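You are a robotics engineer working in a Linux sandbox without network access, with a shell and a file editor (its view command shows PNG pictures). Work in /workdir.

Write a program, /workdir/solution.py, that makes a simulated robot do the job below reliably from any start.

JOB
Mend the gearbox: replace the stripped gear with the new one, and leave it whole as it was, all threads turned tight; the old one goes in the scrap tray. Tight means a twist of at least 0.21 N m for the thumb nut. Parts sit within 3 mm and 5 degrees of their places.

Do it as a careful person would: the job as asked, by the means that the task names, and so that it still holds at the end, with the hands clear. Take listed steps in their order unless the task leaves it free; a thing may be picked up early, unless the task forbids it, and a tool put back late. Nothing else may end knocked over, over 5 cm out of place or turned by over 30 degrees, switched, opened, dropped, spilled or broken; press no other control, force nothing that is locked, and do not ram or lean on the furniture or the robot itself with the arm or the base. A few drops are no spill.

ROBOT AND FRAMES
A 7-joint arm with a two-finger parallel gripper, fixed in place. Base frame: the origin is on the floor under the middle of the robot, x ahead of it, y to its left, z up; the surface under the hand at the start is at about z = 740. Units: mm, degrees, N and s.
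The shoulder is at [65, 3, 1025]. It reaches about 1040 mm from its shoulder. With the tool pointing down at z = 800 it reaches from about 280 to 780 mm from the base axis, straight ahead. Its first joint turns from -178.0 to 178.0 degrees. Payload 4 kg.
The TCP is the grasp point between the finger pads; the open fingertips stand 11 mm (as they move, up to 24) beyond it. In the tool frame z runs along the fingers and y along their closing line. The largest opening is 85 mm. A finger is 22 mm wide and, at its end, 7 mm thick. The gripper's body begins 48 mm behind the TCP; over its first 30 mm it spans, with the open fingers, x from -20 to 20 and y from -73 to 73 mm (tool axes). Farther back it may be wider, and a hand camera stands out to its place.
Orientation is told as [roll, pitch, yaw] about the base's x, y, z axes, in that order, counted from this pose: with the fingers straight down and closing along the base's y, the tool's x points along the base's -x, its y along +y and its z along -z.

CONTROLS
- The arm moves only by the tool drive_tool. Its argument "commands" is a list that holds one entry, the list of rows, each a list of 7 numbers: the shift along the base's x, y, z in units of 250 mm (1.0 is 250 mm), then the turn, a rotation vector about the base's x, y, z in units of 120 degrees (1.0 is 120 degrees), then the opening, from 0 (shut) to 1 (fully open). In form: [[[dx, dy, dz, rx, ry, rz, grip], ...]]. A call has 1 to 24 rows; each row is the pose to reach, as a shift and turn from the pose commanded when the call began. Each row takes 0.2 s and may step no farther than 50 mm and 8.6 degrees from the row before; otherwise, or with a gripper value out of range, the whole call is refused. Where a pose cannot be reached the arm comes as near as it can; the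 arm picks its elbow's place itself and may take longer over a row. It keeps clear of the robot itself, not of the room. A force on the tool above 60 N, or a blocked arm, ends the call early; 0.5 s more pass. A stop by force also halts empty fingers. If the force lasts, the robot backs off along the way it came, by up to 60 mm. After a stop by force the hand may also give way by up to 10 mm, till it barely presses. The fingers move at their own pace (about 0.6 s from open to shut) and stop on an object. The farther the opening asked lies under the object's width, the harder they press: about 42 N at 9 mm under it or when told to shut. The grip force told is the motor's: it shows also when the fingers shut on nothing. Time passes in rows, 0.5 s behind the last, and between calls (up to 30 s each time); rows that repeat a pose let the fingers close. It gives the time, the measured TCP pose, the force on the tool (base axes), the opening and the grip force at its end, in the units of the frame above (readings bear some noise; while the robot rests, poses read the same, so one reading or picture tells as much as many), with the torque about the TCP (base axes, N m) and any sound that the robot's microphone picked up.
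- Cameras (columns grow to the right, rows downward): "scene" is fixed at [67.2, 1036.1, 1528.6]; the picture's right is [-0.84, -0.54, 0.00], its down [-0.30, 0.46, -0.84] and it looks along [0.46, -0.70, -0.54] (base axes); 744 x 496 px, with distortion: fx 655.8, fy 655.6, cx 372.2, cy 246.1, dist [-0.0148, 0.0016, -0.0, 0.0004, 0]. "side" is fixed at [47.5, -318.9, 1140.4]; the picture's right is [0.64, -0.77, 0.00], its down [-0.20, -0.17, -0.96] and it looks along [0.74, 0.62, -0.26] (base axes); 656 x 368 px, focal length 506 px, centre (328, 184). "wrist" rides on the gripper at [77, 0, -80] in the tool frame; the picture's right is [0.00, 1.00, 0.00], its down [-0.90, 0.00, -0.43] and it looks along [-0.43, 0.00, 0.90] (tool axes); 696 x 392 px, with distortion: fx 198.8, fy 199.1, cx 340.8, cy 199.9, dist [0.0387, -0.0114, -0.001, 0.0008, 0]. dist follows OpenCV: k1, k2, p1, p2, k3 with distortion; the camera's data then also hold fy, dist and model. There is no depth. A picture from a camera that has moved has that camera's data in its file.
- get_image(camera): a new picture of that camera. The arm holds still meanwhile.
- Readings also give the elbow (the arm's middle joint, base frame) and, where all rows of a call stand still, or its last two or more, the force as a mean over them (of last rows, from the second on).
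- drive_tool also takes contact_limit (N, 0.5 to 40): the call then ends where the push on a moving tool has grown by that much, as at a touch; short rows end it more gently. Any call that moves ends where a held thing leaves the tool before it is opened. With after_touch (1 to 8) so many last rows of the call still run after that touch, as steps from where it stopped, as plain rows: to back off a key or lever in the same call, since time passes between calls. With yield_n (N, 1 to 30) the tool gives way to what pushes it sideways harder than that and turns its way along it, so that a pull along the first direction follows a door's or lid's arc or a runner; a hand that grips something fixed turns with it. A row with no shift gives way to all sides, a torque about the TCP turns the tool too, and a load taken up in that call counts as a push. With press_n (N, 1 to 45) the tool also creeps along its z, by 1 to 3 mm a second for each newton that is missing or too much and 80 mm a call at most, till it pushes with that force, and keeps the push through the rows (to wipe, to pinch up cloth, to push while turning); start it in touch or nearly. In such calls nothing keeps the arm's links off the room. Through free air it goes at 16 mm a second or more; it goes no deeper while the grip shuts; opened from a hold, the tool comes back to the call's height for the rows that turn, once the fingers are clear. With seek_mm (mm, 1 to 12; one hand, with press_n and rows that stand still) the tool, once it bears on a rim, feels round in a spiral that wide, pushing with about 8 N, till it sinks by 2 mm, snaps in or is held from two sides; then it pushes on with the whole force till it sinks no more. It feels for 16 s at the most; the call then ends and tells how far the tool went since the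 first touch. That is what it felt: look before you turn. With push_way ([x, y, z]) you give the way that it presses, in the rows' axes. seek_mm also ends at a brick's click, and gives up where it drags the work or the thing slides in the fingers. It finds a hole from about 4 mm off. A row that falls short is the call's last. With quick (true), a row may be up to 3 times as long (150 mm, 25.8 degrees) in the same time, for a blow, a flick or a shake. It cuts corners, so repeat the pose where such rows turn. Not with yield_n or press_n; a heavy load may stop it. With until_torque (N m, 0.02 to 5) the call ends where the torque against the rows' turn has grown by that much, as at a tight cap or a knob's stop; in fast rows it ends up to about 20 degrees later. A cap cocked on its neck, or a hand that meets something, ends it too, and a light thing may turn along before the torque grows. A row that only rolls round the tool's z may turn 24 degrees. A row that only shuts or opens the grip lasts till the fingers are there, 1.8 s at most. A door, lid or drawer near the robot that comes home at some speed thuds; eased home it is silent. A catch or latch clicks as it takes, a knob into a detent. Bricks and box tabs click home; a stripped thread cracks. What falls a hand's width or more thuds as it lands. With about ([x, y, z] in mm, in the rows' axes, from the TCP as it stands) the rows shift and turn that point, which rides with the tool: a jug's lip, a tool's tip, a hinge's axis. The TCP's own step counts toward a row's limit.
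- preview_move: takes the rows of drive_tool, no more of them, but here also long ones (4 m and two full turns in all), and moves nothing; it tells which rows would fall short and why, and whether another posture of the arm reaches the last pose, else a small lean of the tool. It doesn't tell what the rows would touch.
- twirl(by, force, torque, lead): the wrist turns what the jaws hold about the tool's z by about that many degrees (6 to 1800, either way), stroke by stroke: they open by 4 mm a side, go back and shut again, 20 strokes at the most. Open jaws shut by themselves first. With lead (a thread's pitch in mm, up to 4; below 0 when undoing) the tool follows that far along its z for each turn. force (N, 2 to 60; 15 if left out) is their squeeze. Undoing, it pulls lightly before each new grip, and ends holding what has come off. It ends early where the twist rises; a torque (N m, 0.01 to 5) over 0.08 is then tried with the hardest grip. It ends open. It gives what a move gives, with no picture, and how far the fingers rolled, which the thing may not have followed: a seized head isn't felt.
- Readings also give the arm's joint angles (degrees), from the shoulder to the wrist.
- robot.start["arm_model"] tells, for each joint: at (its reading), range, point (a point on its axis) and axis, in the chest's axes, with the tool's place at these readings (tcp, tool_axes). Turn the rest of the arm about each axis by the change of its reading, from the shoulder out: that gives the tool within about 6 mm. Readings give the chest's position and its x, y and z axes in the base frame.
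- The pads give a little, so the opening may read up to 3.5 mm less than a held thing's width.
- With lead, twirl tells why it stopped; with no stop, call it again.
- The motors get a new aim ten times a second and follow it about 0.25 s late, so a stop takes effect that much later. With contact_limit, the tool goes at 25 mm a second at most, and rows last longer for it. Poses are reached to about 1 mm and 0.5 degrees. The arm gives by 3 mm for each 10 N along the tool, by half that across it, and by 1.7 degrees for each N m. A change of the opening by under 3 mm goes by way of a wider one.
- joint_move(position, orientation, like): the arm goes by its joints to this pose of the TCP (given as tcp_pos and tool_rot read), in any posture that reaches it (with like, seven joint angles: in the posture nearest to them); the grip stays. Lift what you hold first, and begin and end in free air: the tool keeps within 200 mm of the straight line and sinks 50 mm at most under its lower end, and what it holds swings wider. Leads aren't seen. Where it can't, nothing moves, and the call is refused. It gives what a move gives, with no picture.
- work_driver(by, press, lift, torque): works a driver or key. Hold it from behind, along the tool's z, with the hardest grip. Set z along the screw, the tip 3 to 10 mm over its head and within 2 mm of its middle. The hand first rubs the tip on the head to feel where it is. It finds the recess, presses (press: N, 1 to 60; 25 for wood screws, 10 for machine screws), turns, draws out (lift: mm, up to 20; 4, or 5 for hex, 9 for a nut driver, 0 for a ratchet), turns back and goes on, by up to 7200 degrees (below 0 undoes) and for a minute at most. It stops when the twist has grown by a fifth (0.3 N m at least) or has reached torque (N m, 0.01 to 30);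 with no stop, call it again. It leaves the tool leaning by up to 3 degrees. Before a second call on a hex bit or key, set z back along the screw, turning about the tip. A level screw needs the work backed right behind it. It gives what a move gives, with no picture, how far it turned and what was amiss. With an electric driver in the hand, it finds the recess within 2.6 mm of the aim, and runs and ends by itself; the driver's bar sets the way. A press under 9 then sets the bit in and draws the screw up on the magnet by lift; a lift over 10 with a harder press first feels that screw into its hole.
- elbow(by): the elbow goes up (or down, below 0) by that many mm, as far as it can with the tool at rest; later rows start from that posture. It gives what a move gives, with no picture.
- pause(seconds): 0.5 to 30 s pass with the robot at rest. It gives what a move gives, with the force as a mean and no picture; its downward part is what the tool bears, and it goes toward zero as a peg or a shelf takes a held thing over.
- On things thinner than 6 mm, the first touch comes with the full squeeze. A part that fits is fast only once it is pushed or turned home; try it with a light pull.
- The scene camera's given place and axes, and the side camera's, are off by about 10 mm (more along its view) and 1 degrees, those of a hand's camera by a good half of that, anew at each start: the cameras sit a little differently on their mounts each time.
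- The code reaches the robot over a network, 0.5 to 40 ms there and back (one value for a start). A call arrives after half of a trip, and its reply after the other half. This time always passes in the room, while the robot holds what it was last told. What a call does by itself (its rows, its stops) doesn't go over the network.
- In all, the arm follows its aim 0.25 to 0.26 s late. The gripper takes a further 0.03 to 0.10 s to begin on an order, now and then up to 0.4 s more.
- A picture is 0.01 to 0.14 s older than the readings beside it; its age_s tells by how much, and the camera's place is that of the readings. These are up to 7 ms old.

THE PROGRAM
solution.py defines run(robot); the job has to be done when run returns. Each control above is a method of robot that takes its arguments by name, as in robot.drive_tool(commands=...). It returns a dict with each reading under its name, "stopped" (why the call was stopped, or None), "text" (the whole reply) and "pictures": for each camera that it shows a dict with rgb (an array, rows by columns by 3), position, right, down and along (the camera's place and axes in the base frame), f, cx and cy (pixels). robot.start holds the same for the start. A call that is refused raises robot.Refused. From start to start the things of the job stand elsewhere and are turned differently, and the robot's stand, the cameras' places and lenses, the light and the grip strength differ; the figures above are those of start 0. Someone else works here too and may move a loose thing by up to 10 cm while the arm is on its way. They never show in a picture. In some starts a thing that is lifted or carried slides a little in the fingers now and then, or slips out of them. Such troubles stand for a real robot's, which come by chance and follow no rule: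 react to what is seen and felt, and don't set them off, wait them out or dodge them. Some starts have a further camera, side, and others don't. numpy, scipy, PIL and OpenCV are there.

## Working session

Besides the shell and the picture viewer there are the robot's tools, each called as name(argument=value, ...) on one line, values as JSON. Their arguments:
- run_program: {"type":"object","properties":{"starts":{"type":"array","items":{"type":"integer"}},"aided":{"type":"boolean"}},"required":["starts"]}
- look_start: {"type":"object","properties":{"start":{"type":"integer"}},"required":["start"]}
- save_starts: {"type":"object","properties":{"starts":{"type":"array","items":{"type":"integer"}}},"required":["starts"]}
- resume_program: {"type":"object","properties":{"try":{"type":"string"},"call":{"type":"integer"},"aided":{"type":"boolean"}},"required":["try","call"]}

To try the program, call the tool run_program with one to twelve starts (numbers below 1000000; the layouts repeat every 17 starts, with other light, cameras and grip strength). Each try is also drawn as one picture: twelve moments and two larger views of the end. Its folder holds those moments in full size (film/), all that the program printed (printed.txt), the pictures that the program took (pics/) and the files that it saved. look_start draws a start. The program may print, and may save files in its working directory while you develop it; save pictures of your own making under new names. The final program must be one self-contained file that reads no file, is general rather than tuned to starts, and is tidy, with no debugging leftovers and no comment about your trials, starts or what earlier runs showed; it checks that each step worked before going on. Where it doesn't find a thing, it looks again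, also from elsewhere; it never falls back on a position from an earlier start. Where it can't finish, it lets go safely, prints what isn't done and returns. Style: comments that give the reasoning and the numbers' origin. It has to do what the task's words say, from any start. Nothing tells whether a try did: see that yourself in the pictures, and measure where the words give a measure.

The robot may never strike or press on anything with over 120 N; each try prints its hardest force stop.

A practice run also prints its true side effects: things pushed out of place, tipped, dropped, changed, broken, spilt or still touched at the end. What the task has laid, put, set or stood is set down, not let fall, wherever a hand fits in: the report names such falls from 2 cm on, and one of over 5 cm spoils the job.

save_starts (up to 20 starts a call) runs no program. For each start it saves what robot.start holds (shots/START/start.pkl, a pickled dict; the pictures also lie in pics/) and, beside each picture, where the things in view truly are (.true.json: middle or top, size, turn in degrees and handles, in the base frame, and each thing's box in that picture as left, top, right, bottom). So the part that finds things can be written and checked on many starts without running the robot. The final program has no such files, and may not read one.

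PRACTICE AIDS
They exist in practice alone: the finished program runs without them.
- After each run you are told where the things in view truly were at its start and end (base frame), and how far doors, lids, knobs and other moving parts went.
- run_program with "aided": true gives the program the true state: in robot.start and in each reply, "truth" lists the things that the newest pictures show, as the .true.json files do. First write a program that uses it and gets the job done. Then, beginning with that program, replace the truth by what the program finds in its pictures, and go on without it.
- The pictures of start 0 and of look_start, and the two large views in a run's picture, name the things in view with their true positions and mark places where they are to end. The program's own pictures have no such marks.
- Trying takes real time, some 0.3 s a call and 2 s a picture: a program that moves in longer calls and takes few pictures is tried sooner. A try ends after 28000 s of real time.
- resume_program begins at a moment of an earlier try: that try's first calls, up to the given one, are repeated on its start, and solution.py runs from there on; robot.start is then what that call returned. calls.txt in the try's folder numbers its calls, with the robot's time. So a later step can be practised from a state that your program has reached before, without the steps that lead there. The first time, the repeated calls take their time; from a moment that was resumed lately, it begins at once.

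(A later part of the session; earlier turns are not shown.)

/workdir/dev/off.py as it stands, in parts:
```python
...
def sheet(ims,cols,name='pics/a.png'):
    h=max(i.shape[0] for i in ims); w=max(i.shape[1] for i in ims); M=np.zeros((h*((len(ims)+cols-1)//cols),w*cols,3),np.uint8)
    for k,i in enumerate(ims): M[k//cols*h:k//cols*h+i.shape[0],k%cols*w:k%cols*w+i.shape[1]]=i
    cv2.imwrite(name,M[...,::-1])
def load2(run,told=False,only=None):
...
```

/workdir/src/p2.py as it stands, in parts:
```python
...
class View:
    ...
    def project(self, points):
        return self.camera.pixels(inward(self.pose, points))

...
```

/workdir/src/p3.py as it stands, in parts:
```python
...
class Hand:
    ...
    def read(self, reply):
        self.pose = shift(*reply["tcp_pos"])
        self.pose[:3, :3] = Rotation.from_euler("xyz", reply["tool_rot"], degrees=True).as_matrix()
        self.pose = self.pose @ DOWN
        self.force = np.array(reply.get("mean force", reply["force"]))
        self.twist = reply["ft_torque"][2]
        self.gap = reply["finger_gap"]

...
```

```bash
cd /workdir; cat src/dev.py src/x2.py; cat dev/off.py; cat dev/rep.py; cat dev/ed.py
```

```text
import pickle, time, traceback
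np.set_printoptions(precision=2, suppress=True, linewidth=250)
D = dict(n=0, clock=0, truth=None, log=[], lines=[], keep={}, last=None)
def numbers(T): return np.array([*T[:3, 3], yaw_of(T), tilt_of(T)])
def note(*a): D['lines'].append('%d %.0f ' % (D['n'], D['clock']) + ' '.join('%.2f' % x if isinstance(x, float) else str(x) for x in a))
def say(*a): note('##', *a)
def keep(k, v): D['keep'][k] = v
def check(t):
    c = [o for o in D['truth'] or [] if o['name'].replace('gearbox ', '') in t.name and 'centre' in o]
    if not c: return note('FOUND', t.name, numbers(t.pose))
    m = outward(t.pose, (0, 0, t.shape.height / 2)); o = min(c, key=lambda o: np.linalg.norm(o['centre'] - m))
    note('FOUND', t.name, numbers(t.pose), 'ERR', m - o['centre'], 'yaw %.1f' % wrap(yaw_of(t.pose) - o['yaw'], min(180, t.shape.symmetry)), 'true tilt', o['tilt'])
class Spy:
    def __init__(s, r): s.r = r; s.start = r.start; s.Refused = r.Refused
    def __getattr__(s, name):
        def f(**k):
            r = getattr(s.r, name)(**k); D['n'] += 1; D['clock'] = r.get('clock', D['clock'])
            if name == 'get_image':
                D['truth'] = r.get('truth'); L = D['last']
                D['log'].append(dict(n=D['n'], pose=(L['tcp_pos'], L['tool_rot']), gap=L['finger_gap'], truth=r.get('truth'), age=r['pictures']['wrist'].get('age_s')))
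            else: D['last'] = r
            return r
        return f
real_run = run
def run(robot):
    t = time.time(); c = time.process_time()
    try: real_run(robot)
    except Exception: note(traceback.format_exc()); print(traceback.format_exc()[-500:])
    finally:
        print('calls', D['n'], 'clock', D['clock'], 'real %.0f cpu %.0f' % (time.time() - t, time.process_time() - c), 'troubles', sum('trouble:' in l for l in D['lines']), 'pecks', sum('peck' in l for l in D['lines']))
        open('notes.txt', 'w').write('\n'.join(D['lines'])); pickle.dump((D['log'], D['keep']), open('views.pkl', 'wb'))

# practice only: open the fingers by chance while carrying, to exercise the recovery
SLIP_P = 0.35
_rng = np.random.default_rng()
_take, _drive = Repair.draw_up, Hand.drive
ST = dict(left=None, width=0, count={})
def draw_up(self):
    n = ST['count'].get(id(self.held), 0)
    ST['left'] = _rng.uniform(0.3, 1.7) if _rng.random() < SLIP_P * (1.6 if 'nut' in self.held.name else 1) and n < 2 else None
    ST['width'] = self.held.width; ST['part'] = self.held; ST['R'] = self
    _take(self)
def drive(self, rows, **limits):
    if ST['left'] is not None and ST['R'].held is ST['part'] and self.opening == 0:
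        k = int(ST['left'] / 0.2)
        if k < len(rows):
            ST['left'] = None; ST['count'][id(ST['part'])] = ST['count'].get(id(ST['part']), 0) + 1
            rows = np.array(list(rows) + [rows[-1]] * 4, float)[:k + 4]; rows[k:, 6] = ST['width'] + 8
            _drive(self, rows); _drive(self, [[0] * 7])
            raise Trouble('PRACTICE SLIP of the ' + ST['part'].name)
        ST['left'] -= 0.2 * len(rows)
    return _drive(self, rows, **limits)
Repair.draw_up, Hand.drive = draw_up, drive
import pickle,time,sys,glob,json
exec(open('src/p1.py').read()); exec(open('src/p2.py').read())
np.set_printoptions(precision=2,suppress=True,linewidth=220)
DOWN=np.diag([-1.,1,-1,1])
def toolpose(p,r):
    T=shift(*p); T[:3,:3]=Rotation.from_euler('xyz',r,degrees=True).as_matrix(); return T@DOWN
def load(run,mount=None):
    L=[(k,r) for n,k,r in pickle.load(open(f'runs/{run}/log.pkl','rb')) if n=='get_image' and k['camera']=='wrist']
    cam=Camera(L[0][1]['pictures']['wrist'],toolpose(*L[0][0]['pose']))
    if mount is not None: cam.mount=mount
    vs=[]; gap=85
    for n,k,r in pickle.load(open(f'runs/{run}/log.pkl','rb')):
        gap=r.get('finger_gap',gap)
        if n=='get_image' and k['camera']=='wrist':
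            v=View(cam,r['pictures']['wrist']['rgb'],toolpose(*k['pose']),gap); v.truth=r.get('truth'); v.gap=gap; vs.append(v)
    return cam,vs
def tr(v,n): return [o for o in v.truth if o['name']==n]
def P(T): return np.array([*T[:3,3],yaw_of(T),tilt_of(T)])
def overlay(v,shape,pose,sc=3,pad=15,size=None):
    c=v.project(outward(pose,shape.corners)); lo=np.clip(c.min(0)-pad,0,(690,386)).astype(int); hi=np.clip(c.max(0)+pad,lo+5,(695,391)).astype(int)
    if size: sc=size/max(hi-lo)
    xs,ys=np.meshgrid(np.arange(lo[0],hi[0],1/sc),np.arange(lo[1],hi[1],1/sc)); xs=xs.astype('f'); ys=ys.astype('f')
    im=cv2.remap(v.rgb,xs,ys,cv2.INTER_CUBIC).clip(0,255).astype(np.uint8); rays=cv2.remap(v.camera.rays.astype('f'),xs,ys,cv2.INTER_LINEAR)@v.pose[:3,:3].T@pose[:3,:3]; eye=inward(pose,v.pose[:3,3])
    for o,b,t in shape.prisms:
        m=(o(complex(*eye[:2])+(rays[...,0]+1j*rays[...,1])/-rays[...,2]*(eye[2]-t))<0).astype(np.uint8); im[(m-cv2.erode(m,np.ones((2,2),np.uint8)))+(cv2.dilate(m,np.ones((2,2),np.uint8))-m)>0]=(0,255,0)
    m=cv2.remap(v.open,xs,ys,cv2.INTER_NEAREST); im[m-cv2.erode(m,np.ones((3,3),np.uint8))>0]=(255,0,255)
    return im
def sheet(ims,cols,name='pics/a.png'):
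    h=max(i.shape[0] for i in ims); w=max(i.shape[1] for i in ims); M=np.zeros((h*((len(ims)+cols-1)//cols),w*cols,3),np.uint8)
    for k,i in enumerate(ims): M[k//cols*h:k//cols*h+i.shape[0],k%cols*w:k%cols*w+i.shape[1]]=i
    cv2.imwrite(name,M[...,::-1])
def load2(run,told=False,only=None):
    log,keep=pickle.load(open(f'runs/{run}/views.pkl','rb')); vs={}; cam=None
    files=sorted(glob.glob(f'runs/{run}/pics/*_wrist.png'),key=lambda f:int(f.split('/')[-1].split('_')[0]))[-len(log):]
    for e,f in zip(log,files):
        if only and e['n'] not in only: continue
        rgb=cv2.imread(f)[...,::-1]
        if cam is None:
            s=pickle.load(open('shots/0/start.pkl','rb')); cam=Camera(s['pictures']['wrist'],toolpose(s['tcp_pos'],s['tool_rot']))
            if 'mount' in keep and not told: cam.mount=keep['mount']
        v=View(cam,rgb,toolpose(*e['pose']),e['gap']); v.truth=e['truth']; v.age=e['age']; v.n=e['n']; v.file=f; vs[e['n']]=v
    return cam,vs,keep
exec(open('src/p3.py').read()); exec(open('src/p4.py').read())
def note(*a): pass
def numbers(T): return P(T)
def check(t): pass
say=note
import sys,glob,re
for d in sorted(glob.glob(f'runs/{sys.argv[1]}*')):
    try: L=open(d+'/notes.txt').read().split('\n')
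    except FileNotFoundError: print(d,'no notes'); continue
    print('==',d); pk=[]
    for i,l in enumerate(L):
        if 'trouble' in l: print(l[:130])
        if 'peck' in l: pk.append(' '.join(l.split()[4:]).replace(' short','').replace('gear ',''))
        if 'tight at' in l:
            t=[]; j=i-1
            while ' drive 2 ' in L[j] or ' drive 1 ' in L[j]:
                m=re.search(r'Tz (\S+) gap (\S+)',L[j]); 
                if float(m[2])>35: break
                t.append(int(round(100*float(m[1])))); j-=1
            print(l.split()[0],'tight h',l.split()[-1],t[::-1])
        if ' hold ' in l and l.endswith('True') and ' hold ' in L[i-1]: print(l[:100])
        if 'seated?' in l:
            v=[float(x) for x in re.search(r'\[(.*)\]',l)[1].split()]
            if max(map(abs,v[:2]))<20 and (max(map(abs,v[:3]))>1.0 or v[4]>0): print(l)
    if pk: print('pecks:',pk)
def sub(f,pairs):
    s=open(f).read()
    for a,b in pairs:
        assert s.count(a)==1,(f,a,s.count(a))
        s=s.replace(a,b)
    open(f,'w').write(s)
def cut(f,a,b,new):
    s=open(f).read(); i=s.index(a); j=s.index(b,i) if b else len(s); open(f,'w').write(s[:i]+new+s[j:])
```

```bash
cd /workdir; for s in 31 32; do echo == $s; cat runs/010_start$s/printed.txt | grep -v peck | cut -c1-170; done
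```

```text
== 31
Could not fit the cover: there is no room to grip the cover.
Not done: fit the cover; screw the thumb nut tight; screw the thumb nut tight; take the hand away
== 32
Could not fit the cover: the cover stops 21 mm short of its seat.
Not done: fit the cover; screw the thumb nut tight; screw the thumb nut tight; take the hand away
```

```bash
cd /workdir; for s in 31 32; do echo == $s; grep -E "cover|trouble|plate" runs/010_start$s/notes.txt | grep -v -E "peck|insert" | cut -c1-190 | head -70; done
```

```text
== 31
38 52 plate [740.19 110.11 751.41  90.01   0.  ] moved [ 0.17 -0.11  0.   -0.02  0.  ] 0.58
46 64 plate [739.99 110.22 751.41  90.     0.  ] moved [-0.05  0.3   0.    0.01  0.  ] 0.59
116 206 plate [740.02 110.13 751.41  89.92   0.  ] moved [-0.09 -0.03  0.   -0.08  0.  ] 0.60
182 348 ## take off the cover
186 352 plate [740.04 110.21 751.41  89.94   0.  ] moved [ 0.07 -0.02  0.    0.02  0.  ] 0.59
186 352 grasp cover 19.96 [739.93 111.64 817.8  269.95  28.    -0.02] 50
199 371   candidate cover [ 650.75 -125.81  761.08   89.89    0.38] [0.77 0.7 ] [ 0.01 -0.04]
199 371 FOUND cover [ 650.78 -125.8   761.41   89.89    0.  ] ERR [ 0.78  0.2  -0.04] yaw -0.1 true tilt 0
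203 375 plate [739.92 109.98 751.41  89.94   0.  ] moved [-0.22  0.11  0.    0.01  0.  ] 0.56
209 386 ##   trouble: PRACTICE SLIP of the small gear
216 392 plate [740.03 110.05 751.41  89.94   0.  ] moved [ 0.07 -0.11  0.   -0.    0.  ] 0.56
226 405 ##   trouble: PRACTICE SLIP of the small gear
233 413 plate [740.18 109.95 751.41  89.91   0.  ] moved [-0.1  -0.15  0.   -0.03  0.  ] 0.60
254 441 plate [740.22 110.2  751.41  89.88   0.  ] moved [ 0.25 -0.04  0.   -0.03  0.  ] 0.56
275 474 plate [740.3  110.13 751.41  89.92   0.  ] moved [-0.07 -0.09  0.    0.04  0.  ] 0.57
296 504 plate [740.23 109.97 751.41  89.93   0.  ] moved [-0.16  0.08  0.    0.01  0.  ] 0.59
315 536 plate [740.19 110.31 751.41  89.88   0.  ] moved [ 0.34  0.04  0.   -0.05  0.  ] 0.55
323 544 plate [740.12 110.19 751.41  89.89   0.  ] moved [-0.12  0.07  0.    0.01  0.  ] 0.56
333 559 ##   trouble: PRACTICE SLIP of the large gear
339 564 plate [740.51 110.25 751.41  89.76   0.  ] moved [ 0.06 -0.39  0.   -0.13  0.  ] 0.57
363 610 plate [740.24 110.19 751.41  89.91   0.  ] moved [-0.06  0.27  0.    0.16  0.  ] 0.60
371 617 plate [740.26 110.03 751.41  89.87   0.  ] moved [-0.16 -0.02  0.   -0.04  0.  ] 0.60
389 643 plate [740.25 110.04 751.41  89.95   0.  ] moved [0.   0.01 0.   0.08 0.  ] 0.60
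393 646 ## fit the cover
397 650 plate [740.06 109.92 751.41  89.98   0.  ] moved [-0.12  0.19  0.    0.03  0.  ] 0.57
401 654   candidate cover [ 650.6  -125.85  761.06   89.87    0.21] [0.77 0.75] [ 0.01 -0.04]
401 654 FOUND cover [ 650.61 -125.81  761.41   89.87    0.  ] ERR [ 0.61  0.19 -0.04] yaw -0.1 true tilt 0
401 654 seated? cover [-235.57   89.33  -34.4    -0.13    0.  ]
401 654 grasp cover 0.00 [ 650.63 -114.81  780.93  269.87    0.      0.  ] 50
407 664 ##   trouble: PRACTICE SLIP of the cover
413 669 plate [740.31 109.89 751.41  90.08   0.  ] moved [-0.03 -0.25  0.    0.1   0.  ] 0.54
417 673   candidate cover [689.09 -24.96 730.09  91.65  11.68] [0.18 0.13] [ 0.17 -0.39]
417 673   candidate cover [ 655.51 -125.21  761.81  -90.51    0.86] [0.57 0.51] [ 0.02 -0.05]
421 680   candidate cover [ 655.59 -125.59  761.14  -90.48    1.34] [0.7  0.55] [ 0.02 -0.04]
421 680 FOUND cover [ 655.61 -125.84  761.41  -90.51    0.  ] ERR [ 0.61 -8.84 -0.04] yaw 0.5 true tilt 0
421 680 seated? cover [-235.43   84.97  -34.4   179.39    0.  ]
421 680 grasp cover 0.01 [ 655.52 -136.84  780.93  269.49    0.      0.  ] 50
428 692 hold cover [-0.03 -0.    0.   -0.04  0.  ] 0.61 True
428 692 hold cover [-0.11 -0.    0.1  -0.04  0.  ] 0.61 False
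428 692 hold cover [-0.1  -0.    0.12 -0.03  0.31] 0.64 False
428 692 FOUND cover [740.89 109.28 832.39  90.3    0.1 ] ERR [-0.11  9.26 -0.06] yaw 0.3 true tilt 0
428 692 FOUND cover [740.89 109.24 832.39  90.26   0.1 ] ERR [-0.11  9.23 -0.06] yaw 0.3 true tilt 0
457 728 ##   trouble: the cover stops 20 mm short of its seat
468 746 plate [740.24 110.08 751.41  89.93   0.  ] moved [ 0.19  0.07  0.   -0.15  0.  ] 0.59
472 751   candidate cover [ 660.73 -140.41  760.95  -89.9     1.36] [0.68 0.57] [ 0.02 -0.04]
472 751 FOUND cover [ 660.81 -140.62  761.41  -89.89    0.  ] ERR [-0.19 -8.62 -0.04] yaw 0.1 true tilt 0
472 751 seated? cover [-250.61   79.09  -34.4  -179.84    0.  ]
472 751 grasp cover 0.00 [ 660.83 -151.62  780.93  270.11    0.      0.  ] 50
479 764 hold cover [-0.36 -0.    0.   -0.04  0.  ] 0.60 True
479 764 hold cover [-0.48 -0.01  0.17 -0.05  0.  ] 0.61 False
479 764 hold cover [-0.52 -0.01  0.26 -0.04  0.29] 0.63 False
479 764 FOUND cover [739.96 110.58 831.97  89.8    0.22] ERR [-0.03  9.56 -0.48] yaw -0.2 true tilt 0
479 764 FOUND cover [739.96 110.23 831.97  89.76   0.22] ERR [-0.03  9.2  -0.48] yaw -0.2 true tilt 0
508 800 ##   trouble: the cover stops 20 mm short of its seat
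519 818 plate [740.25 110.37 751.41  89.92   0.  ] moved [ 0.29 -0.01  0.   -0.01  0.  ] 0.59
523 822   candidate cover [ 659.83 -139.66  761.01  -89.59    1.45] [0.68 0.56] [ 0.01 -0.04]
523 822 FOUND cover [ 659.87 -139.92  761.41  -89.58    0.  ] ERR [-0.13 -8.92 -0.04] yaw 0.4 true tilt 0
523 822 seated? cover [-250.21   80.01  -34.4  -179.52    0.  ]
523 822 grasp cover 0.01 [ 659.95 -150.92  780.93  270.42    0.      0.  ] 50
529 832 ##   trouble: PRACTICE SLIP of the cover
535 839 plate [740.21 109.95 751.41  89.89   0.  ] moved [-0.42  0.04  0.   -0.03  0.  ] 0.58
539 843   candidate cover [ 707.35  -50.06  746.53 -150.21    4.  ] [0.07 0.08] [ 0.16 -0.37]
539 843   candidate cover [697.12 -89.96 757.85  58.29  23.16] [0.7  0.63] [ 0.02 -0.04]
543 850   candidate cover [697.27 -90.01 757.93  58.24  23.09] [0.71 0.69] [ 0.01 -0.04]
543 850 FOUND cover [697.26 -90.01 757.93  58.24  23.09] ERR [ 0.47 -0.32 -1.04] yaw 0.2 true tilt 24
543 850 seated? cover [-199.86   42.52  -37.87  -31.67   23.09]
543 850 grasp cover inf [707.04 -93.96 782.29  52.42  35.23   3.12] 50
543 850 ##   trouble: there is no room to grip the cover
547 854 plate [740.13 110.13 751.41  89.93   0.  ] moved [0.18 0.08 0.   0.04 0.  ] 0.57
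551 858   candidate cover [697.03 -89.96 758.29  58.31  23.15] [0.7  0.68] [ 0.01 -0.04]
== 32
38 54 plate [ 640.   -189.83  751.68   90.04    0.  ] moved [ 0.2  -0.06  0.    0.15  0.  ] 0.46
46 66 plate [ 639.91 -189.7   751.68   89.99    0.  ] moved [-0.07  0.15  0.   -0.21  0.  ] 0.48
116 205 plate [ 639.72 -189.72  751.68   89.83    0.  ] moved [-0.02  0.2   0.   -0.16  0.  ] 0.48
182 337 ## take off the cover
186 341 plate [ 640.16 -189.92  751.68   89.62    0.  ] moved [-0.2  -0.44  0.   -0.21  0.  ] 0.42
186 341 grasp cover 19.97 [ 640.12 -188.52  818.07  269.47   28.     -0.26] 50
192 349 ##   trouble: PRACTICE SLIP of the cover
199 356 plate [ 639.93 -189.53  751.68   89.69    0.  ] moved [0.39 0.23 0.   0.08 0.  ] 0.42
203 359   candidate cover [ 639.67 -190.13  795.97   89.48    0.13] [0.62 0.64] [ 0.02 -0.04]
203 359 FOUND cover [ 639.68 -190.13  796.08   89.49    0.  ] ERR [-0.32 -0.13 -0.37] yaw -0.5 true tilt 0
203 359 grasp cover 20.31 [ 639.7  -188.53  818.07  269.49   28.     -0.25] 50
218 388   candidate cover [ 550.15 -470.1   761.66  -90.1     0.16] [0.72 0.7 ] [ 0.02 -0.05]
218 388 FOUND cover [ 550.16 -470.08  761.68  -90.1     0.  ] ERR [ 0.16 -0.08  0.23] yaw -0.1 true tilt 0
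222 393 plate [ 639.83 -189.65  751.68   89.68    0.  ] moved [-0.13  0.11  0.   -0.02  0.  ] 0.40
228 402 ##   trouble: PRACTICE SLIP of the small gear
235 408 plate [ 639.94 -189.72  751.68   89.64    0.  ] moved [-0.07 -0.11  0.   -0.04  0.  ] 0.48
245 421 ##   trouble: PRACTICE SLIP of the small gear
252 427 plate [ 640.   -189.52  751.68   89.76    0.  ] moved [ 0.2  -0.06  0.    0.12  0.  ] 0.41
273 454 plate [ 639.93 -189.6   751.68   89.69    0.  ] moved [-0.08  0.07  0.   -0.07  0.  ] 0.48
294 483 plate [ 640.09 -189.75  751.68   89.73    0.  ] moved [-0.15 -0.16  0.    0.05  0.  ] 0.45
315 511 plate [ 639.97 -189.71  751.68   89.76    0.  ] moved [0.04 0.12 0.   0.02 0.  ] 0.44
325 526 ##   trouble: PRACTICE SLIP of the new gear
332 532 plate [ 640.28 -190.11  751.68   89.84    0.  ] moved [-0.4  -0.31  0.    0.08  0.  ] 0.37
358 590 plate [ 639.88 -189.87  751.68   89.8     0.  ] moved [ 0.24  0.4   0.   -0.03  0.  ] 0.42
366 597 plate [ 639.94 -189.51  751.68   89.75    0.  ] moved [ 0.36 -0.06  0.   -0.06  0.  ] 0.44
384 623 plate [ 639.85 -189.73  751.68   89.86    0.  ] moved [-0.22  0.09  0.    0.11  0.  ] 0.43
392 631 plate [ 640.1  -189.49  751.68   89.84    0.  ] moved [ 0.24 -0.25  0.   -0.02  0.  ] 0.43
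400 642 ##   trouble: the fingers shut to 0 mm, which is not the small gear
406 647 plate [ 639.7  -189.66  751.68   89.83    0.  ] moved [-0.17  0.4   0.   -0.01  0.  ] 0.46
428 676 plate [ 639.92 -189.62  751.68   89.72    0.  ] moved [ 0.04 -0.21  0.   -0.11  0.  ] 0.45
432 680 ## fit the cover
436 683 plate [ 640.15 -189.72  751.68   89.72    0.  ] moved [-0.1  -0.23  0.   -0.    0.  ] 0.46
440 688   candidate cover [ 550.38 -470.08  761.69  -90.07    0.35] [0.69 0.68] [ 0.02 -0.05]
440 688 FOUND cover [ 550.34 -470.1   761.68  -90.09    0.  ] ERR [ 0.34 -0.1   0.23] yaw -0.1 true tilt 0
440 688 seated? cover [-280.84   87.66  -34.4  -179.66    0.  ]
440 688 grasp cover 13.90 [ 550.33 -474.25  783.58  269.91  -20.      0.03] 50
446 698 ##   trouble: PRACTICE SLIP of the cover
452 704 plate [ 639.97 -189.4   751.68   89.82    0.  ] moved [0.32 0.18 0.   0.1  0.  ] 0.45
456 709   candidate cover [ 572.26 -420.78  748.92 -126.99    5.47] [0.08 0.08] [ 0.18 -0.39]
456 709   candidate cover [ 559.45 -446.77  761.33   82.63    0.57] [0.52 0.5 ] [ 0.03 -0.06]
460 715   candidate cover [ 559.59 -447.05  761.23   82.76    0.52] [0.65 0.51] [ 0.02 -0.05]
460 715 FOUND cover [ 559.54 -447.07  761.68   82.72    0.  ] ERR [1.54 8.93 0.23] yaw -0.3 true tilt 0
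460 715 seated? cover [-257.93   78.88  -34.4    -6.95    0.  ]
460 715 grasp cover 0.15 [ 560.94 -436.16  781.2   262.72    0.      0.  ] 50
466 724 hold cover [-0.03 -0.    0.    0.31  0.  ] 0.40 True
466 724 hold cover [-0.16  0.   -0.12  0.32  0.  ] 0.40 False
466 724 hold cover [-0.41  0.   -0.28  0.39  0.62] 0.39 False
466 724 FOUND cover [ 639.4  -188.71  834.88   89.5     0.1 ] ERR [ 0.39  9.29 -0.57] yaw -0.5 true tilt 0
466 724 FOUND cover [ 639.4  -188.74  834.88   89.81    0.1 ] ERR [ 0.39  9.26 -0.57] yaw -0.2 true tilt 0
495 759 ##   trouble: the cover stops 20 mm short of its seat
505 773 plate [ 639.76 -189.71  751.68   89.85    0.  ] moved [-0.31  0.21  0.    0.03  0.  ] 0.42
509 778   candidate cover [ 561.08 -440.39  761.73   90.09    0.69] [0.64 0.53] [ 0.02 -0.05]
509 778 FOUND cover [ 561.04 -440.54  761.68   90.04    0.  ] ERR [0.04 8.46 0.23] yaw 0.0 true tilt 0
509 778 seated? cover [-251.04   77.33  -34.4     0.34    0.  ]
509 778 grasp cover 0.00 [ 561.04 -429.54  781.2   270.04    0.      0.  ] 50
515 787 hold cover [-0.03 -0.    0.   -0.14  0.  ] 0.43 True
515 787 hold cover [-0.03 -0.   -0.01 -0.15  0.  ] 0.43 False
515 787 hold cover [-0.27  0.   -0.24 -0.16  0.3 ] 0.43 False
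515 787 FOUND cover [ 639.51 -189.44  832.68   89.7     0.1 ] ERR [0.52 9.56 0.23] yaw -0.3 true tilt 0
515 787 FOUND cover [ 639.51 -189.47  832.68   89.56    0.1 ] ERR [0.52 9.53 0.23] yaw -0.4 true tilt 0
544 822 ##   trouble: the cover stops 20 mm short of its seat
554 836 plate [ 639.74 -189.83  751.68   89.87    0.  ] moved [-0.12  0.01  0.    0.02  0.  ] 0.41
558 840   candidate cover [ 560.38 -441.1   761.54   90.11    0.74] [0.62 0.51] [ 0.02 -0.05]
558 840 FOUND cover [ 560.35 -441.21  761.68   90.08    0.  ] ERR [-0.65  8.79  0.23] yaw 0.1 true tilt 0
558 840 seated? cover [-251.57   78.1   -34.4     0.36    0.  ]
558 840 grasp cover 0.00 [ 560.33 -430.21  781.2   270.08    0.      0.  ] 50
564 850 hold cover [ 0.2 -0.   0.  -0.   0. ] 0.41 True
564 850 hold cover [ 0.51 -0.01  0.25 -0.01  0.  ] 0.42 False
564 850 hold cover [ 0.36 -0.01  0.15  0.02  0.21] 0.42 False
564 850 FOUND cover [ 638.96 -189.64  832.74   89.6     0.22] ERR [-0.03  9.33 -0.71] yaw -0.4 true tilt 0
```

```bash
cd /workdir; ls runs/010_start42; echo; awk '$1>=165 && $1<=215' runs/010_start42/notes.txt | cut -c1-200 | head -90
```

```text
calls.txt
film
film.png
notes.txt
pics
printed.txt
solution.py
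views.pkl

165 312 drive 1 {} [689.9   45.8  836.7   66.5   -0.09   0.04] miss [ 0.34 -0.02 -0.8   0.    0.1  -0.18] F [-0.3  0.   0.8] Tz -0.01 gap 39.50 
166 313 drive 1 {} [689.8   45.8  836.8   66.5   -0.09   0.04] miss [ 0.35  0.07 -0.83  0.    0.09 -0.16] F [ 0.12 -0.24  0.31] Tz -0.02 gap 29.00 
167 317 drive 11 {} [689.8   47.   836.7  301.5    0.36  -0.01] miss [ 0.88  0.3  -0.73 -0.21  0.31 -0.16] F [-2.4  1.1  1.8] Tz -0.02 gap 27.40 
168 318 drive 1 {} [690.3   46.2  835.8  301.5    0.36  -0.01] miss [-0.06  0.31  0.17 -0.21  0.31 -0.16] F [-0.11  0.04  0.35] Tz 0.03 gap 39.10 
169 322 drive 11 {} [690.3   47.1  835.4   66.3   -0.05   0.13] miss [-1.04  0.13  0.57 -0.1   0.09  0.02] F [-0.5  0.1  0. ] Tz 0.00 gap 39.10 
170 323 drive 1 {} [690.2   46.7  835.4   66.5   -0.01   0.22] miss [-0.6   0.06  1.32 -0.2   0.1  -0.18] F [ 0.3  0.  -0.2] Tz 0.01 gap 39.10 
171 325 drive 1 {} [689.8   46.   835.4   66.4   -0.18   0.08] miss [ 0.25  0.14  1.21  0.02  0.19 -0.06] F [ 0.86 -1.62  0.24] Tz -0.01 gap 29.10 
172 328 drive 11 {} [690.3   45.8  836.6  301.4   -0.12  -0.19] miss [-0.46  0.04  0.01 -0.12 -0.21 -0.06] F [0.  0.  0.4] Tz -0.01 gap 27.50 
173 330 drive 3 {'contact_limit': 4} [690.4   46.1  840.   301.3   -0.17  -0.1 ] miss [-0.21  0.28  0.61 -0.01 -0.19  0.04] F [ 0.9 -1.1 -1.6] Tz -0.02 gap 27.50 
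174 331 drive 2 {'contact_limit': 8} [690.3   45.1  845.9  301.2   -0.03  -0.14] miss [-0.8  -0.36  0.27 -0.11 -0.09  0.14] F [ 0.3 -0.2  0.3] Tz -0.03 gap 27.50 
175 333 drive 10 {} [611.4   77.4  856.8  258.    -0.12  -0.08] miss [ -0.71   0.94 -48.44  -0.11  -0.09  -1.77] F [-0.4 -0.2 -1.1] Tz -0.02 gap 24.20 stopped in row 10: the held thing left the tool; 
175 333 ##   trouble: stopped in row 10: the held thing left the tool; the commanded pose is now the measured on
176 335 drive 5 {} [611.9   77.7  857.6  258.1   -0.14  -0.18] miss [ 0.4   0.43 -0.8  -0.1   0.   -0.1 ] F [ 0.18 -0.17  0.32] Tz 0.00 gap 24.20 
177 336 drive 1 {} [611.9   77.7  857.5  258.1   -0.14  -0.18] miss [ 0.  -0.   0.1  0.   0.  -0. ] F [ 0.24 -0.12 -0.19] Tz -0.01 gap 40.20 
178 337 drive 4 {} [612.2  20.1 860.  269.8  -0.   -0.1] miss [ 2.46  0.22 -0.05 -0.1  -0.    0.2 ] F [-0.2  -0.44  0.2 ] Tz -0.02 gap 84.80 
180 338 drive 4 {} [612.1  79.1 860.2 269.8  -0.   -0.1] miss [ 1.46  0.12 -0.25 -0.1  -0.    0.2 ] F [0.19 0.53 0.07] Tz -0.01 gap 84.80 
181 338   candidate thumb nut [685.22  58.49 803.76 102.11  20.73] [0.22 0.25] [ 0.02 -0.04]
181 338   candidate thumb nut [616.69  69.44 748.54  56.76   6.96] [0.05 0.08] [ 0.23 -0.43]
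181 338   candidate thumb nut [634.43  65.89 750.05  43.59  30.19] [0.16 0.1 ] [ 0.22 -0.55]
181 338   candidate thumb nut [539.35  -0.64 742.81  43.27  37.38] [0.22 0.26] [ 0.03 -0.16]
181 338   candidate thumb nut [673.27 149.9  766.15   4.1    2.58] [0.09 0.06] [ 0.2  -0.38]
181 338   candidate thumb nut [630.97  67.55 755.18  45.53   6.11] [0.09 0.21] [ 0.22 -0.49]
181 338   candidate thumb nut [540.08   1.16 755.18  71.72  52.52] [0.28 0.3 ] [ 0.06 -0.17]
181 338   candidate thumb nut [553.55 -39.97 771.25  39.74  42.5 ] [0.15 0.23] [ 0.03 -0.15]
181 338   candidate thumb nut [ 596.05 -114.12  761.33   26.39    7.07] [0.37 0.59] [ 0.33 -1.06]
182 344 drive 9 {} [ 596.1 -177.8  862.7  269.8    0.1   -0.1] miss [-3.68  0.05 -2.75 -0.1   0.1   0.2 ] F [-0.07 -0.32 -0.06] Tz -0.03 gap 84.80 
184 345 drive 4 {} [ 598.2 -116.5  861.7  269.8   -0.    -0.1] miss [-2.38  2.15 -1.75 -0.1  -0.    0.2 ] F [0.12 0.51 0.43] Tz 0.00 gap 84.80 
185 345   candidate thumb nut [ 594.27 -131.6   752.08   26.13    0.98] [0.43 0.67] [ 0.29 -1.1 ]
185 345   candidate thumb nut [ 594.41 -132.2   752.27   26.3     2.93] [0.42 0.67] [ 0.29 -1.1 ]
185 345   candidate thumb nut [560.63 -14.13 796.02  22.83  47.54] [0.  0.1] [ 0.02 -0.13]
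185 345   candidate thumb nut [542.68 -82.18 750.48  28.09  36.68] [0.23 0.24] [ 0.05 -0.19]
185 345   candidate thumb nut [ 594.28 -132.2   752.73    6.12    3.46] [0.4  0.65] [ 0.29 -1.1 ]
185 345   candidate thumb nut [ 619.44 -195.59  777.73   37.62   29.19] [0.1 0.1] [ 0.16 -0.31]
185 345   candidate thumb nut [573.12 -15.16 819.56  31.25  37.38] [0.   0.14] [ 0.08 -0.21]
185 345   candidate thumb nut [ 594.37 -132.16  752.82    5.93    3.22] [0.4  0.65] [ 0.29 -1.1 ]
185 345   candidate thumb nut [ 615.6  -170.77  798.17   15.23   26.68] [0.02 0.2 ] [ 0.17 -0.33]
185 345   candidate thumb nut [ 616.64 -253.81  792.97    4.9    19.51] [0.01 0.2 ] [ 0.2 -0.4]
186 352 drive 15 {} [629.1 -42.3 941.5 180.   -0.  -12.1] miss [-1.39  0.5   0.17  0.    0.1  -0.  ] F [ 0.25  0.15 -0.13] Tz 0.02 gap 84.80 
187 352   candidate thumb nut [ 595.95 -131.65  752.69    6.53    0.  ] [0.59] [ 0.25 -1.  ]
187 352   candidate thumb nut [534.81 -79.16 752.32   2.15   0.  ] [0.17] [ 0.03 -0.16]
187 352   candidate thumb nut [543.35  -2.45 752.19  14.7    0.  ] [0.04] [ 0.06 -0.18]
187 352   candidate thumb nut [640.85  45.91 750.85  15.99   0.  ] [0.03] [ 0.19 -0.35]
188 355 drive 8 {} [ 628.8  -270.5   940.8   180.02    0.2   -12.1 ] miss [-1.83 -1.3   0.79  0.2   0.1  -0.  ] F [-0.15 -0.56 -0.25] Tz 0.01 gap 84.80 
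189 355   candidate thumb nut [ 595.17 -133.66  752.33   23.62    0.  ] [0.66] [ 0.26 -1.01]
189 355   candidate thumb nut [534.42 -15.02 753.84  16.36   0.  ] [0.19] [ 0.02 -0.11]
189 355   candidate thumb nut [787.84 -31.63 753.72  13.02   0.  ] [0.18] [ 0.01 -0.02]
189 355   candidate thumb nut [634.92  45.45 752.25  11.18   0.  ] [0.16] [ 0.19 -0.38]
190 359 drive 14 {} [629.3  186.   942.3  180.01   0.1  -12.1 ] miss [-1.03  2.2  -0.57  0.1   0.1  -0.  ] F [ 0.37  0.26 -0.06] Tz 0.02 gap 84.80 
191 359   candidate thumb nut [ 598.11 -122.27  760.87   11.47    0.  ] [0.63] [ 0.34 -1.17]
191 359   candidate thumb nut [533.91   9.73 754.51  10.28   0.  ] [0.21] [ 0.02 -0.13]
191 359   candidate thumb nut [542.09 -69.09 752.12   7.62   0.  ] [0.16] [ 0.05 -0.14]
191 359   candidate thumb nut [637.98  59.45 753.5   20.09   0.  ] [0.06] [ 0.22 -0.81]
192 362 drive 10 {} [432.1  -42.3  971.5  180.02   0.2  -12.1 ] miss [ 1.55  0.5   0.79  0.2   0.1  -0.  ] F [-0.63 -0.52 -0.01] Tz 0.00 gap 84.80 
193 362   candidate thumb nut [ 593.34 -130.76  755.1     6.21    0.  ] [0.7] [ 0.24 -1.01]
193 362   candidate thumb nut [633.33  59.68 754.85   5.09   0.  ] [0.26] [ 0.32 -1.09]
194 366 drive 15 {} [633.   -1.1 857.8 270.    0.1   0.1] miss [-0.78 -0.33  2.15  0.1   0.1  -0.  ] F [ 0.31 -0.26 -0.21] Tz 0.00 gap 84.80 
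196 368 drive 4 {} [631.9  58.8 858.3 269.9   0.2   0.1] miss [-0.88 -1.43  1.65  0.1   0.2   0.1 ] F [0.25 0.52 0.09] Tz 0.01 gap 84.80 
197 368   candidate thumb nut [686.99  53.51 801.47 112.54  19.87] [0.17 0.17] [ 0.02 -0.04]
197 368   candidate thumb nut [627.68  66.87 752.18  17.37  22.1 ] [0.11 0.12] [ 0.22 -0.7 ]
197 368   candidate thumb nut [636.27  57.82 753.95  33.09   4.79] [0.09 0.13] [ 0.21 -0.68]
197 368   candidate thumb nut [552.32  13.96 763.74  22.15  32.8 ] [0.17 0.13] [ 0.04 -0.17]
197 368   candidate thumb nut [744.94   0.19 761.13  -6.68  31.24] [0.02 0.11] [ 0.19 -0.41]
197 368   candidate thumb nut [629.66  61.35 766.3   39.55  25.24] [0.09 0.12] [ 0.22 -0.43]
197 368   candidate thumb nut [569.78 -15.11 792.43  62.28  43.66] [0.15 0.26] [ 0.03 -0.16]
197 368   candidate thumb nut [769.67  22.43 774.45  13.22   7.66] [0.05 0.2 ] [ 0.04 -0.06]
197 368   candidate thumb nut [ 597.72 -111.01  763.19   23.71    7.16] [0.27 0.58] [ 0.34 -1.1 ]
198 373 drive 8 {} [ 596.5 -174.2  858.3  270.    -0.1    0. ] miss [-3.19 -1.22  1.65 -0.   -0.1  -0.  ] F [ 0.02 -0.89  0.  ] Tz -0.02 gap 84.80 
200 374 drive 4 {} [ 599.  -113.5  859.7  270.    -0.1    0. ] miss [-2.49  1.28  0.25 -0.   -0.1  -0.  ] F [0.05 0.03 0.13] Tz 0.02 gap 84.80 
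201 374   candidate thumb nut [ 594.63 -129.64  755.82   26.21    1.8 ] [0.18 0.68] [ 0.29 -1.09]
201 374   candidate thumb nut [ 594.33 -132.86  751.22   25.92    4.32] [0.49 0.71] [ 0.29 -1.09]
201 374   candidate thumb nut [562.17 -14.3  796.79  27.8   44.59] [0.   0.13] [ 0.01 -0.14]
201 374   candidate thumb nut [548.95 -83.11 764.99  16.14  39.97] [0.18 0.1 ] [ 0.05 -0.19]
201 374   candidate thumb nut [ 594.27 -132.65  751.39    6.      4.02] [0.4  0.63] [ 0.29 -1.09]
201 374   candidate thumb nut [539.45  -0.42 779.23  17.06  14.76] [0.   0.14] [ 0.   -0.13]
201 374   candidate thumb nut [541.51 -68.47 782.65  25.2   12.08] [0.11 0.07] [ 0.04 -0.16]
201 374   candidate thumb nut [ 594.83 -130.07  753.67   26.14    2.56] [0.37 0.72] [ 0.29 -1.09]
201 374   candidate thumb nut [ 614.21 -157.76  805.72   23.04   33.19] [0.01 0.24] [ 0.19 -0.37]
201 374   candidate thumb nut [548.04 -10.9  796.42  23.58  11.75] [0.   0.14] [ 0.   -0.06]
201 374   candidate thumb nut [534.61  -3.25 750.91  16.99   0.  ] [0.13] [ 0.03 -0.12]
201 374   candidate thumb nut [534.41 -81.92 752.92   4.47   0.  ] [0.12] [ 0.06 -0.17]
202 382 drive 15 {} [ 511.9  -460.4   971.9   179.91    0.08  -11.9 ] miss [ 1.43 -1.4   0.36  0.08 -0.1   0.1 ] F [-0.32 -0.49  0.14] Tz 0.02 gap 84.80 
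203 382   candidate thumb nut [ 593.36 -152.81  755.04    6.81    0.  ] [0.28] [ 0.24 -0.51]
204 386 drive 15 {} [ 592.1 -212.5  859.5  270.     0.2   -0. ] miss [ 0.31 -1.26  0.45 -0.    0.2   0.  ] F [ 0.27  0.36 -0.17] Tz -0.01 gap 84.80 
206 387 drive 4 {} [ 593.7 -151.9  860.4  270.1    0.     0. ] miss [ 0.91  0.34 -0.45  0.    0.   -0.1 ] F [ 0.04  0.24 -0.44] Tz -0.04 gap 84.80 
207 387   candidate thumb nut [ 597.   -142.97  757.94   16.38    4.88] [0.12 0.03] [ 0.21 -0.42]
207 387   candidate thumb nut [ 594.55 -131.97  751.93    6.12    2.57] [0.86 0.41] [ 0.3  -1.13]
207 387   candidate thumb nut [545.45 -85.19 757.37  25.84  39.47] [0.24 0.18] [ 0.05 -0.18]
207 387   candidate thumb nut [ 625.77 -230.91  722.45   20.52   39.49] [0.15 0.16] [ 0.18 -0.4 ]
207 387   candidate thumb nut [ 594.54 -131.97  751.99    6.11    2.58] [0.86 0.39] [ 0.3  -1.13]
207 387   candidate thumb nut [526.04 -81.   755.11   0.09  24.16] [0.19 0.1 ] [ 0.04 -0.17]
```

```bash
cd /workdir; cat > dev/t19.py <<'E'
exec(open('dev/off.py').read())
cam,vs,keep=load2('010_start42',only=[179,181,187,191,193,195,197])
ims=[]
for n,v in vs.items():
    print(n,[(o['centre'],o['yaw'],o['tilt']) for o in v.truth if 'nut' in o['name']])
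    c=v.project(np.array([635,61,765.])).astype(int); r=45
    im=cv2.copyMakeBorder(v.rgb.astype(np.uint8),r,r,r,r,0)[c[1]:c[1]+2*r,c[0]:c[0]+2*r]
    ims.append(cv2.resize(im,None,fx=4,fy=4,interpolation=cv2.INTER_CUBIC))
sheet(ims,4)
E
python3 dev/t19.py; grep -E "##|FOUND" runs/010_start42/notes.txt | awk '$1>=175' | cut -c1-170 | head -30
```

```text
179 [([635.0, 61.0, 765.0], -83.0, 90), ([595.0, -132.0, 758.0], -101.0, 0)]
181 [([635.0, 61.0, 765.0], -83.0, 90), ([595.0, -132.0, 758.0], -101.0, 0)]
187 [([635.0, 61.0, 765.0], -83.0, 90), ([595.0, -132.0, 758.0], -101.0, 0)]
191 [([635.0, 61.0, 765.0], -83.0, 90), ([595.0, -132.0, 758.0], -101.0, 0)]
193 [([635.0, 61.0, 765.0], -83.0, 90), ([595.0, -132.0, 758.0], -101.0, 0)]
195 [([635.0, 61.0, 765.0], -83.0, 90), ([595.0, -132.0, 758.0], -101.0, 0)]
197 [([635.0, 61.0, 765.0], -83.0, 90), ([595.0, -132.0, 758.0], -101.0, 0)]
175 333 ##   trouble: stopped in row 10: the held thing left the tool; the commanded pose is now the measured on
209 394 ##   trouble: the thumb nut is nowhere to be seen
253 475 ##   trouble: the thumb nut is nowhere to be seen
293 554 ##   trouble: the thumb nut is nowhere to be seen
335 625 FOUND thumb nut [ 593.12 -347.27  746.15   41.46   48.89] ERR [  -1.44 -220.45   -7.31] yaw 2.5 true tilt 0
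335 625 ## take off the cover
344 640 ##   trouble: there is no free place for the cover
346 642 ##   trouble: there is no free place for the cover
348 645 ##   trouble: there is no free place for the cover
350 648 ##   trouble: PRACTICE SLIP of the cover
361 658 FOUND cover [689.56 -39.67 796.35  89.94   0.  ] ERR [-0.44  0.33 -0.1 ] yaw -0.1 true tilt 0
366 667 ##   trouble: there is no free place for the cover
368 670 ##   trouble: there is no free place for the cover
369 672 ##   trouble: there is no free place for the cover
370 674 ##   trouble: there is no free place for the cover
371 676 ##   trouble: there is no free place for the cover
372 678 ##   trouble: there is no free place for the cover
373 680 ##   trouble: there is no free place for the cover
375 684 ##   trouble: PRACTICE SLIP of the cover
```

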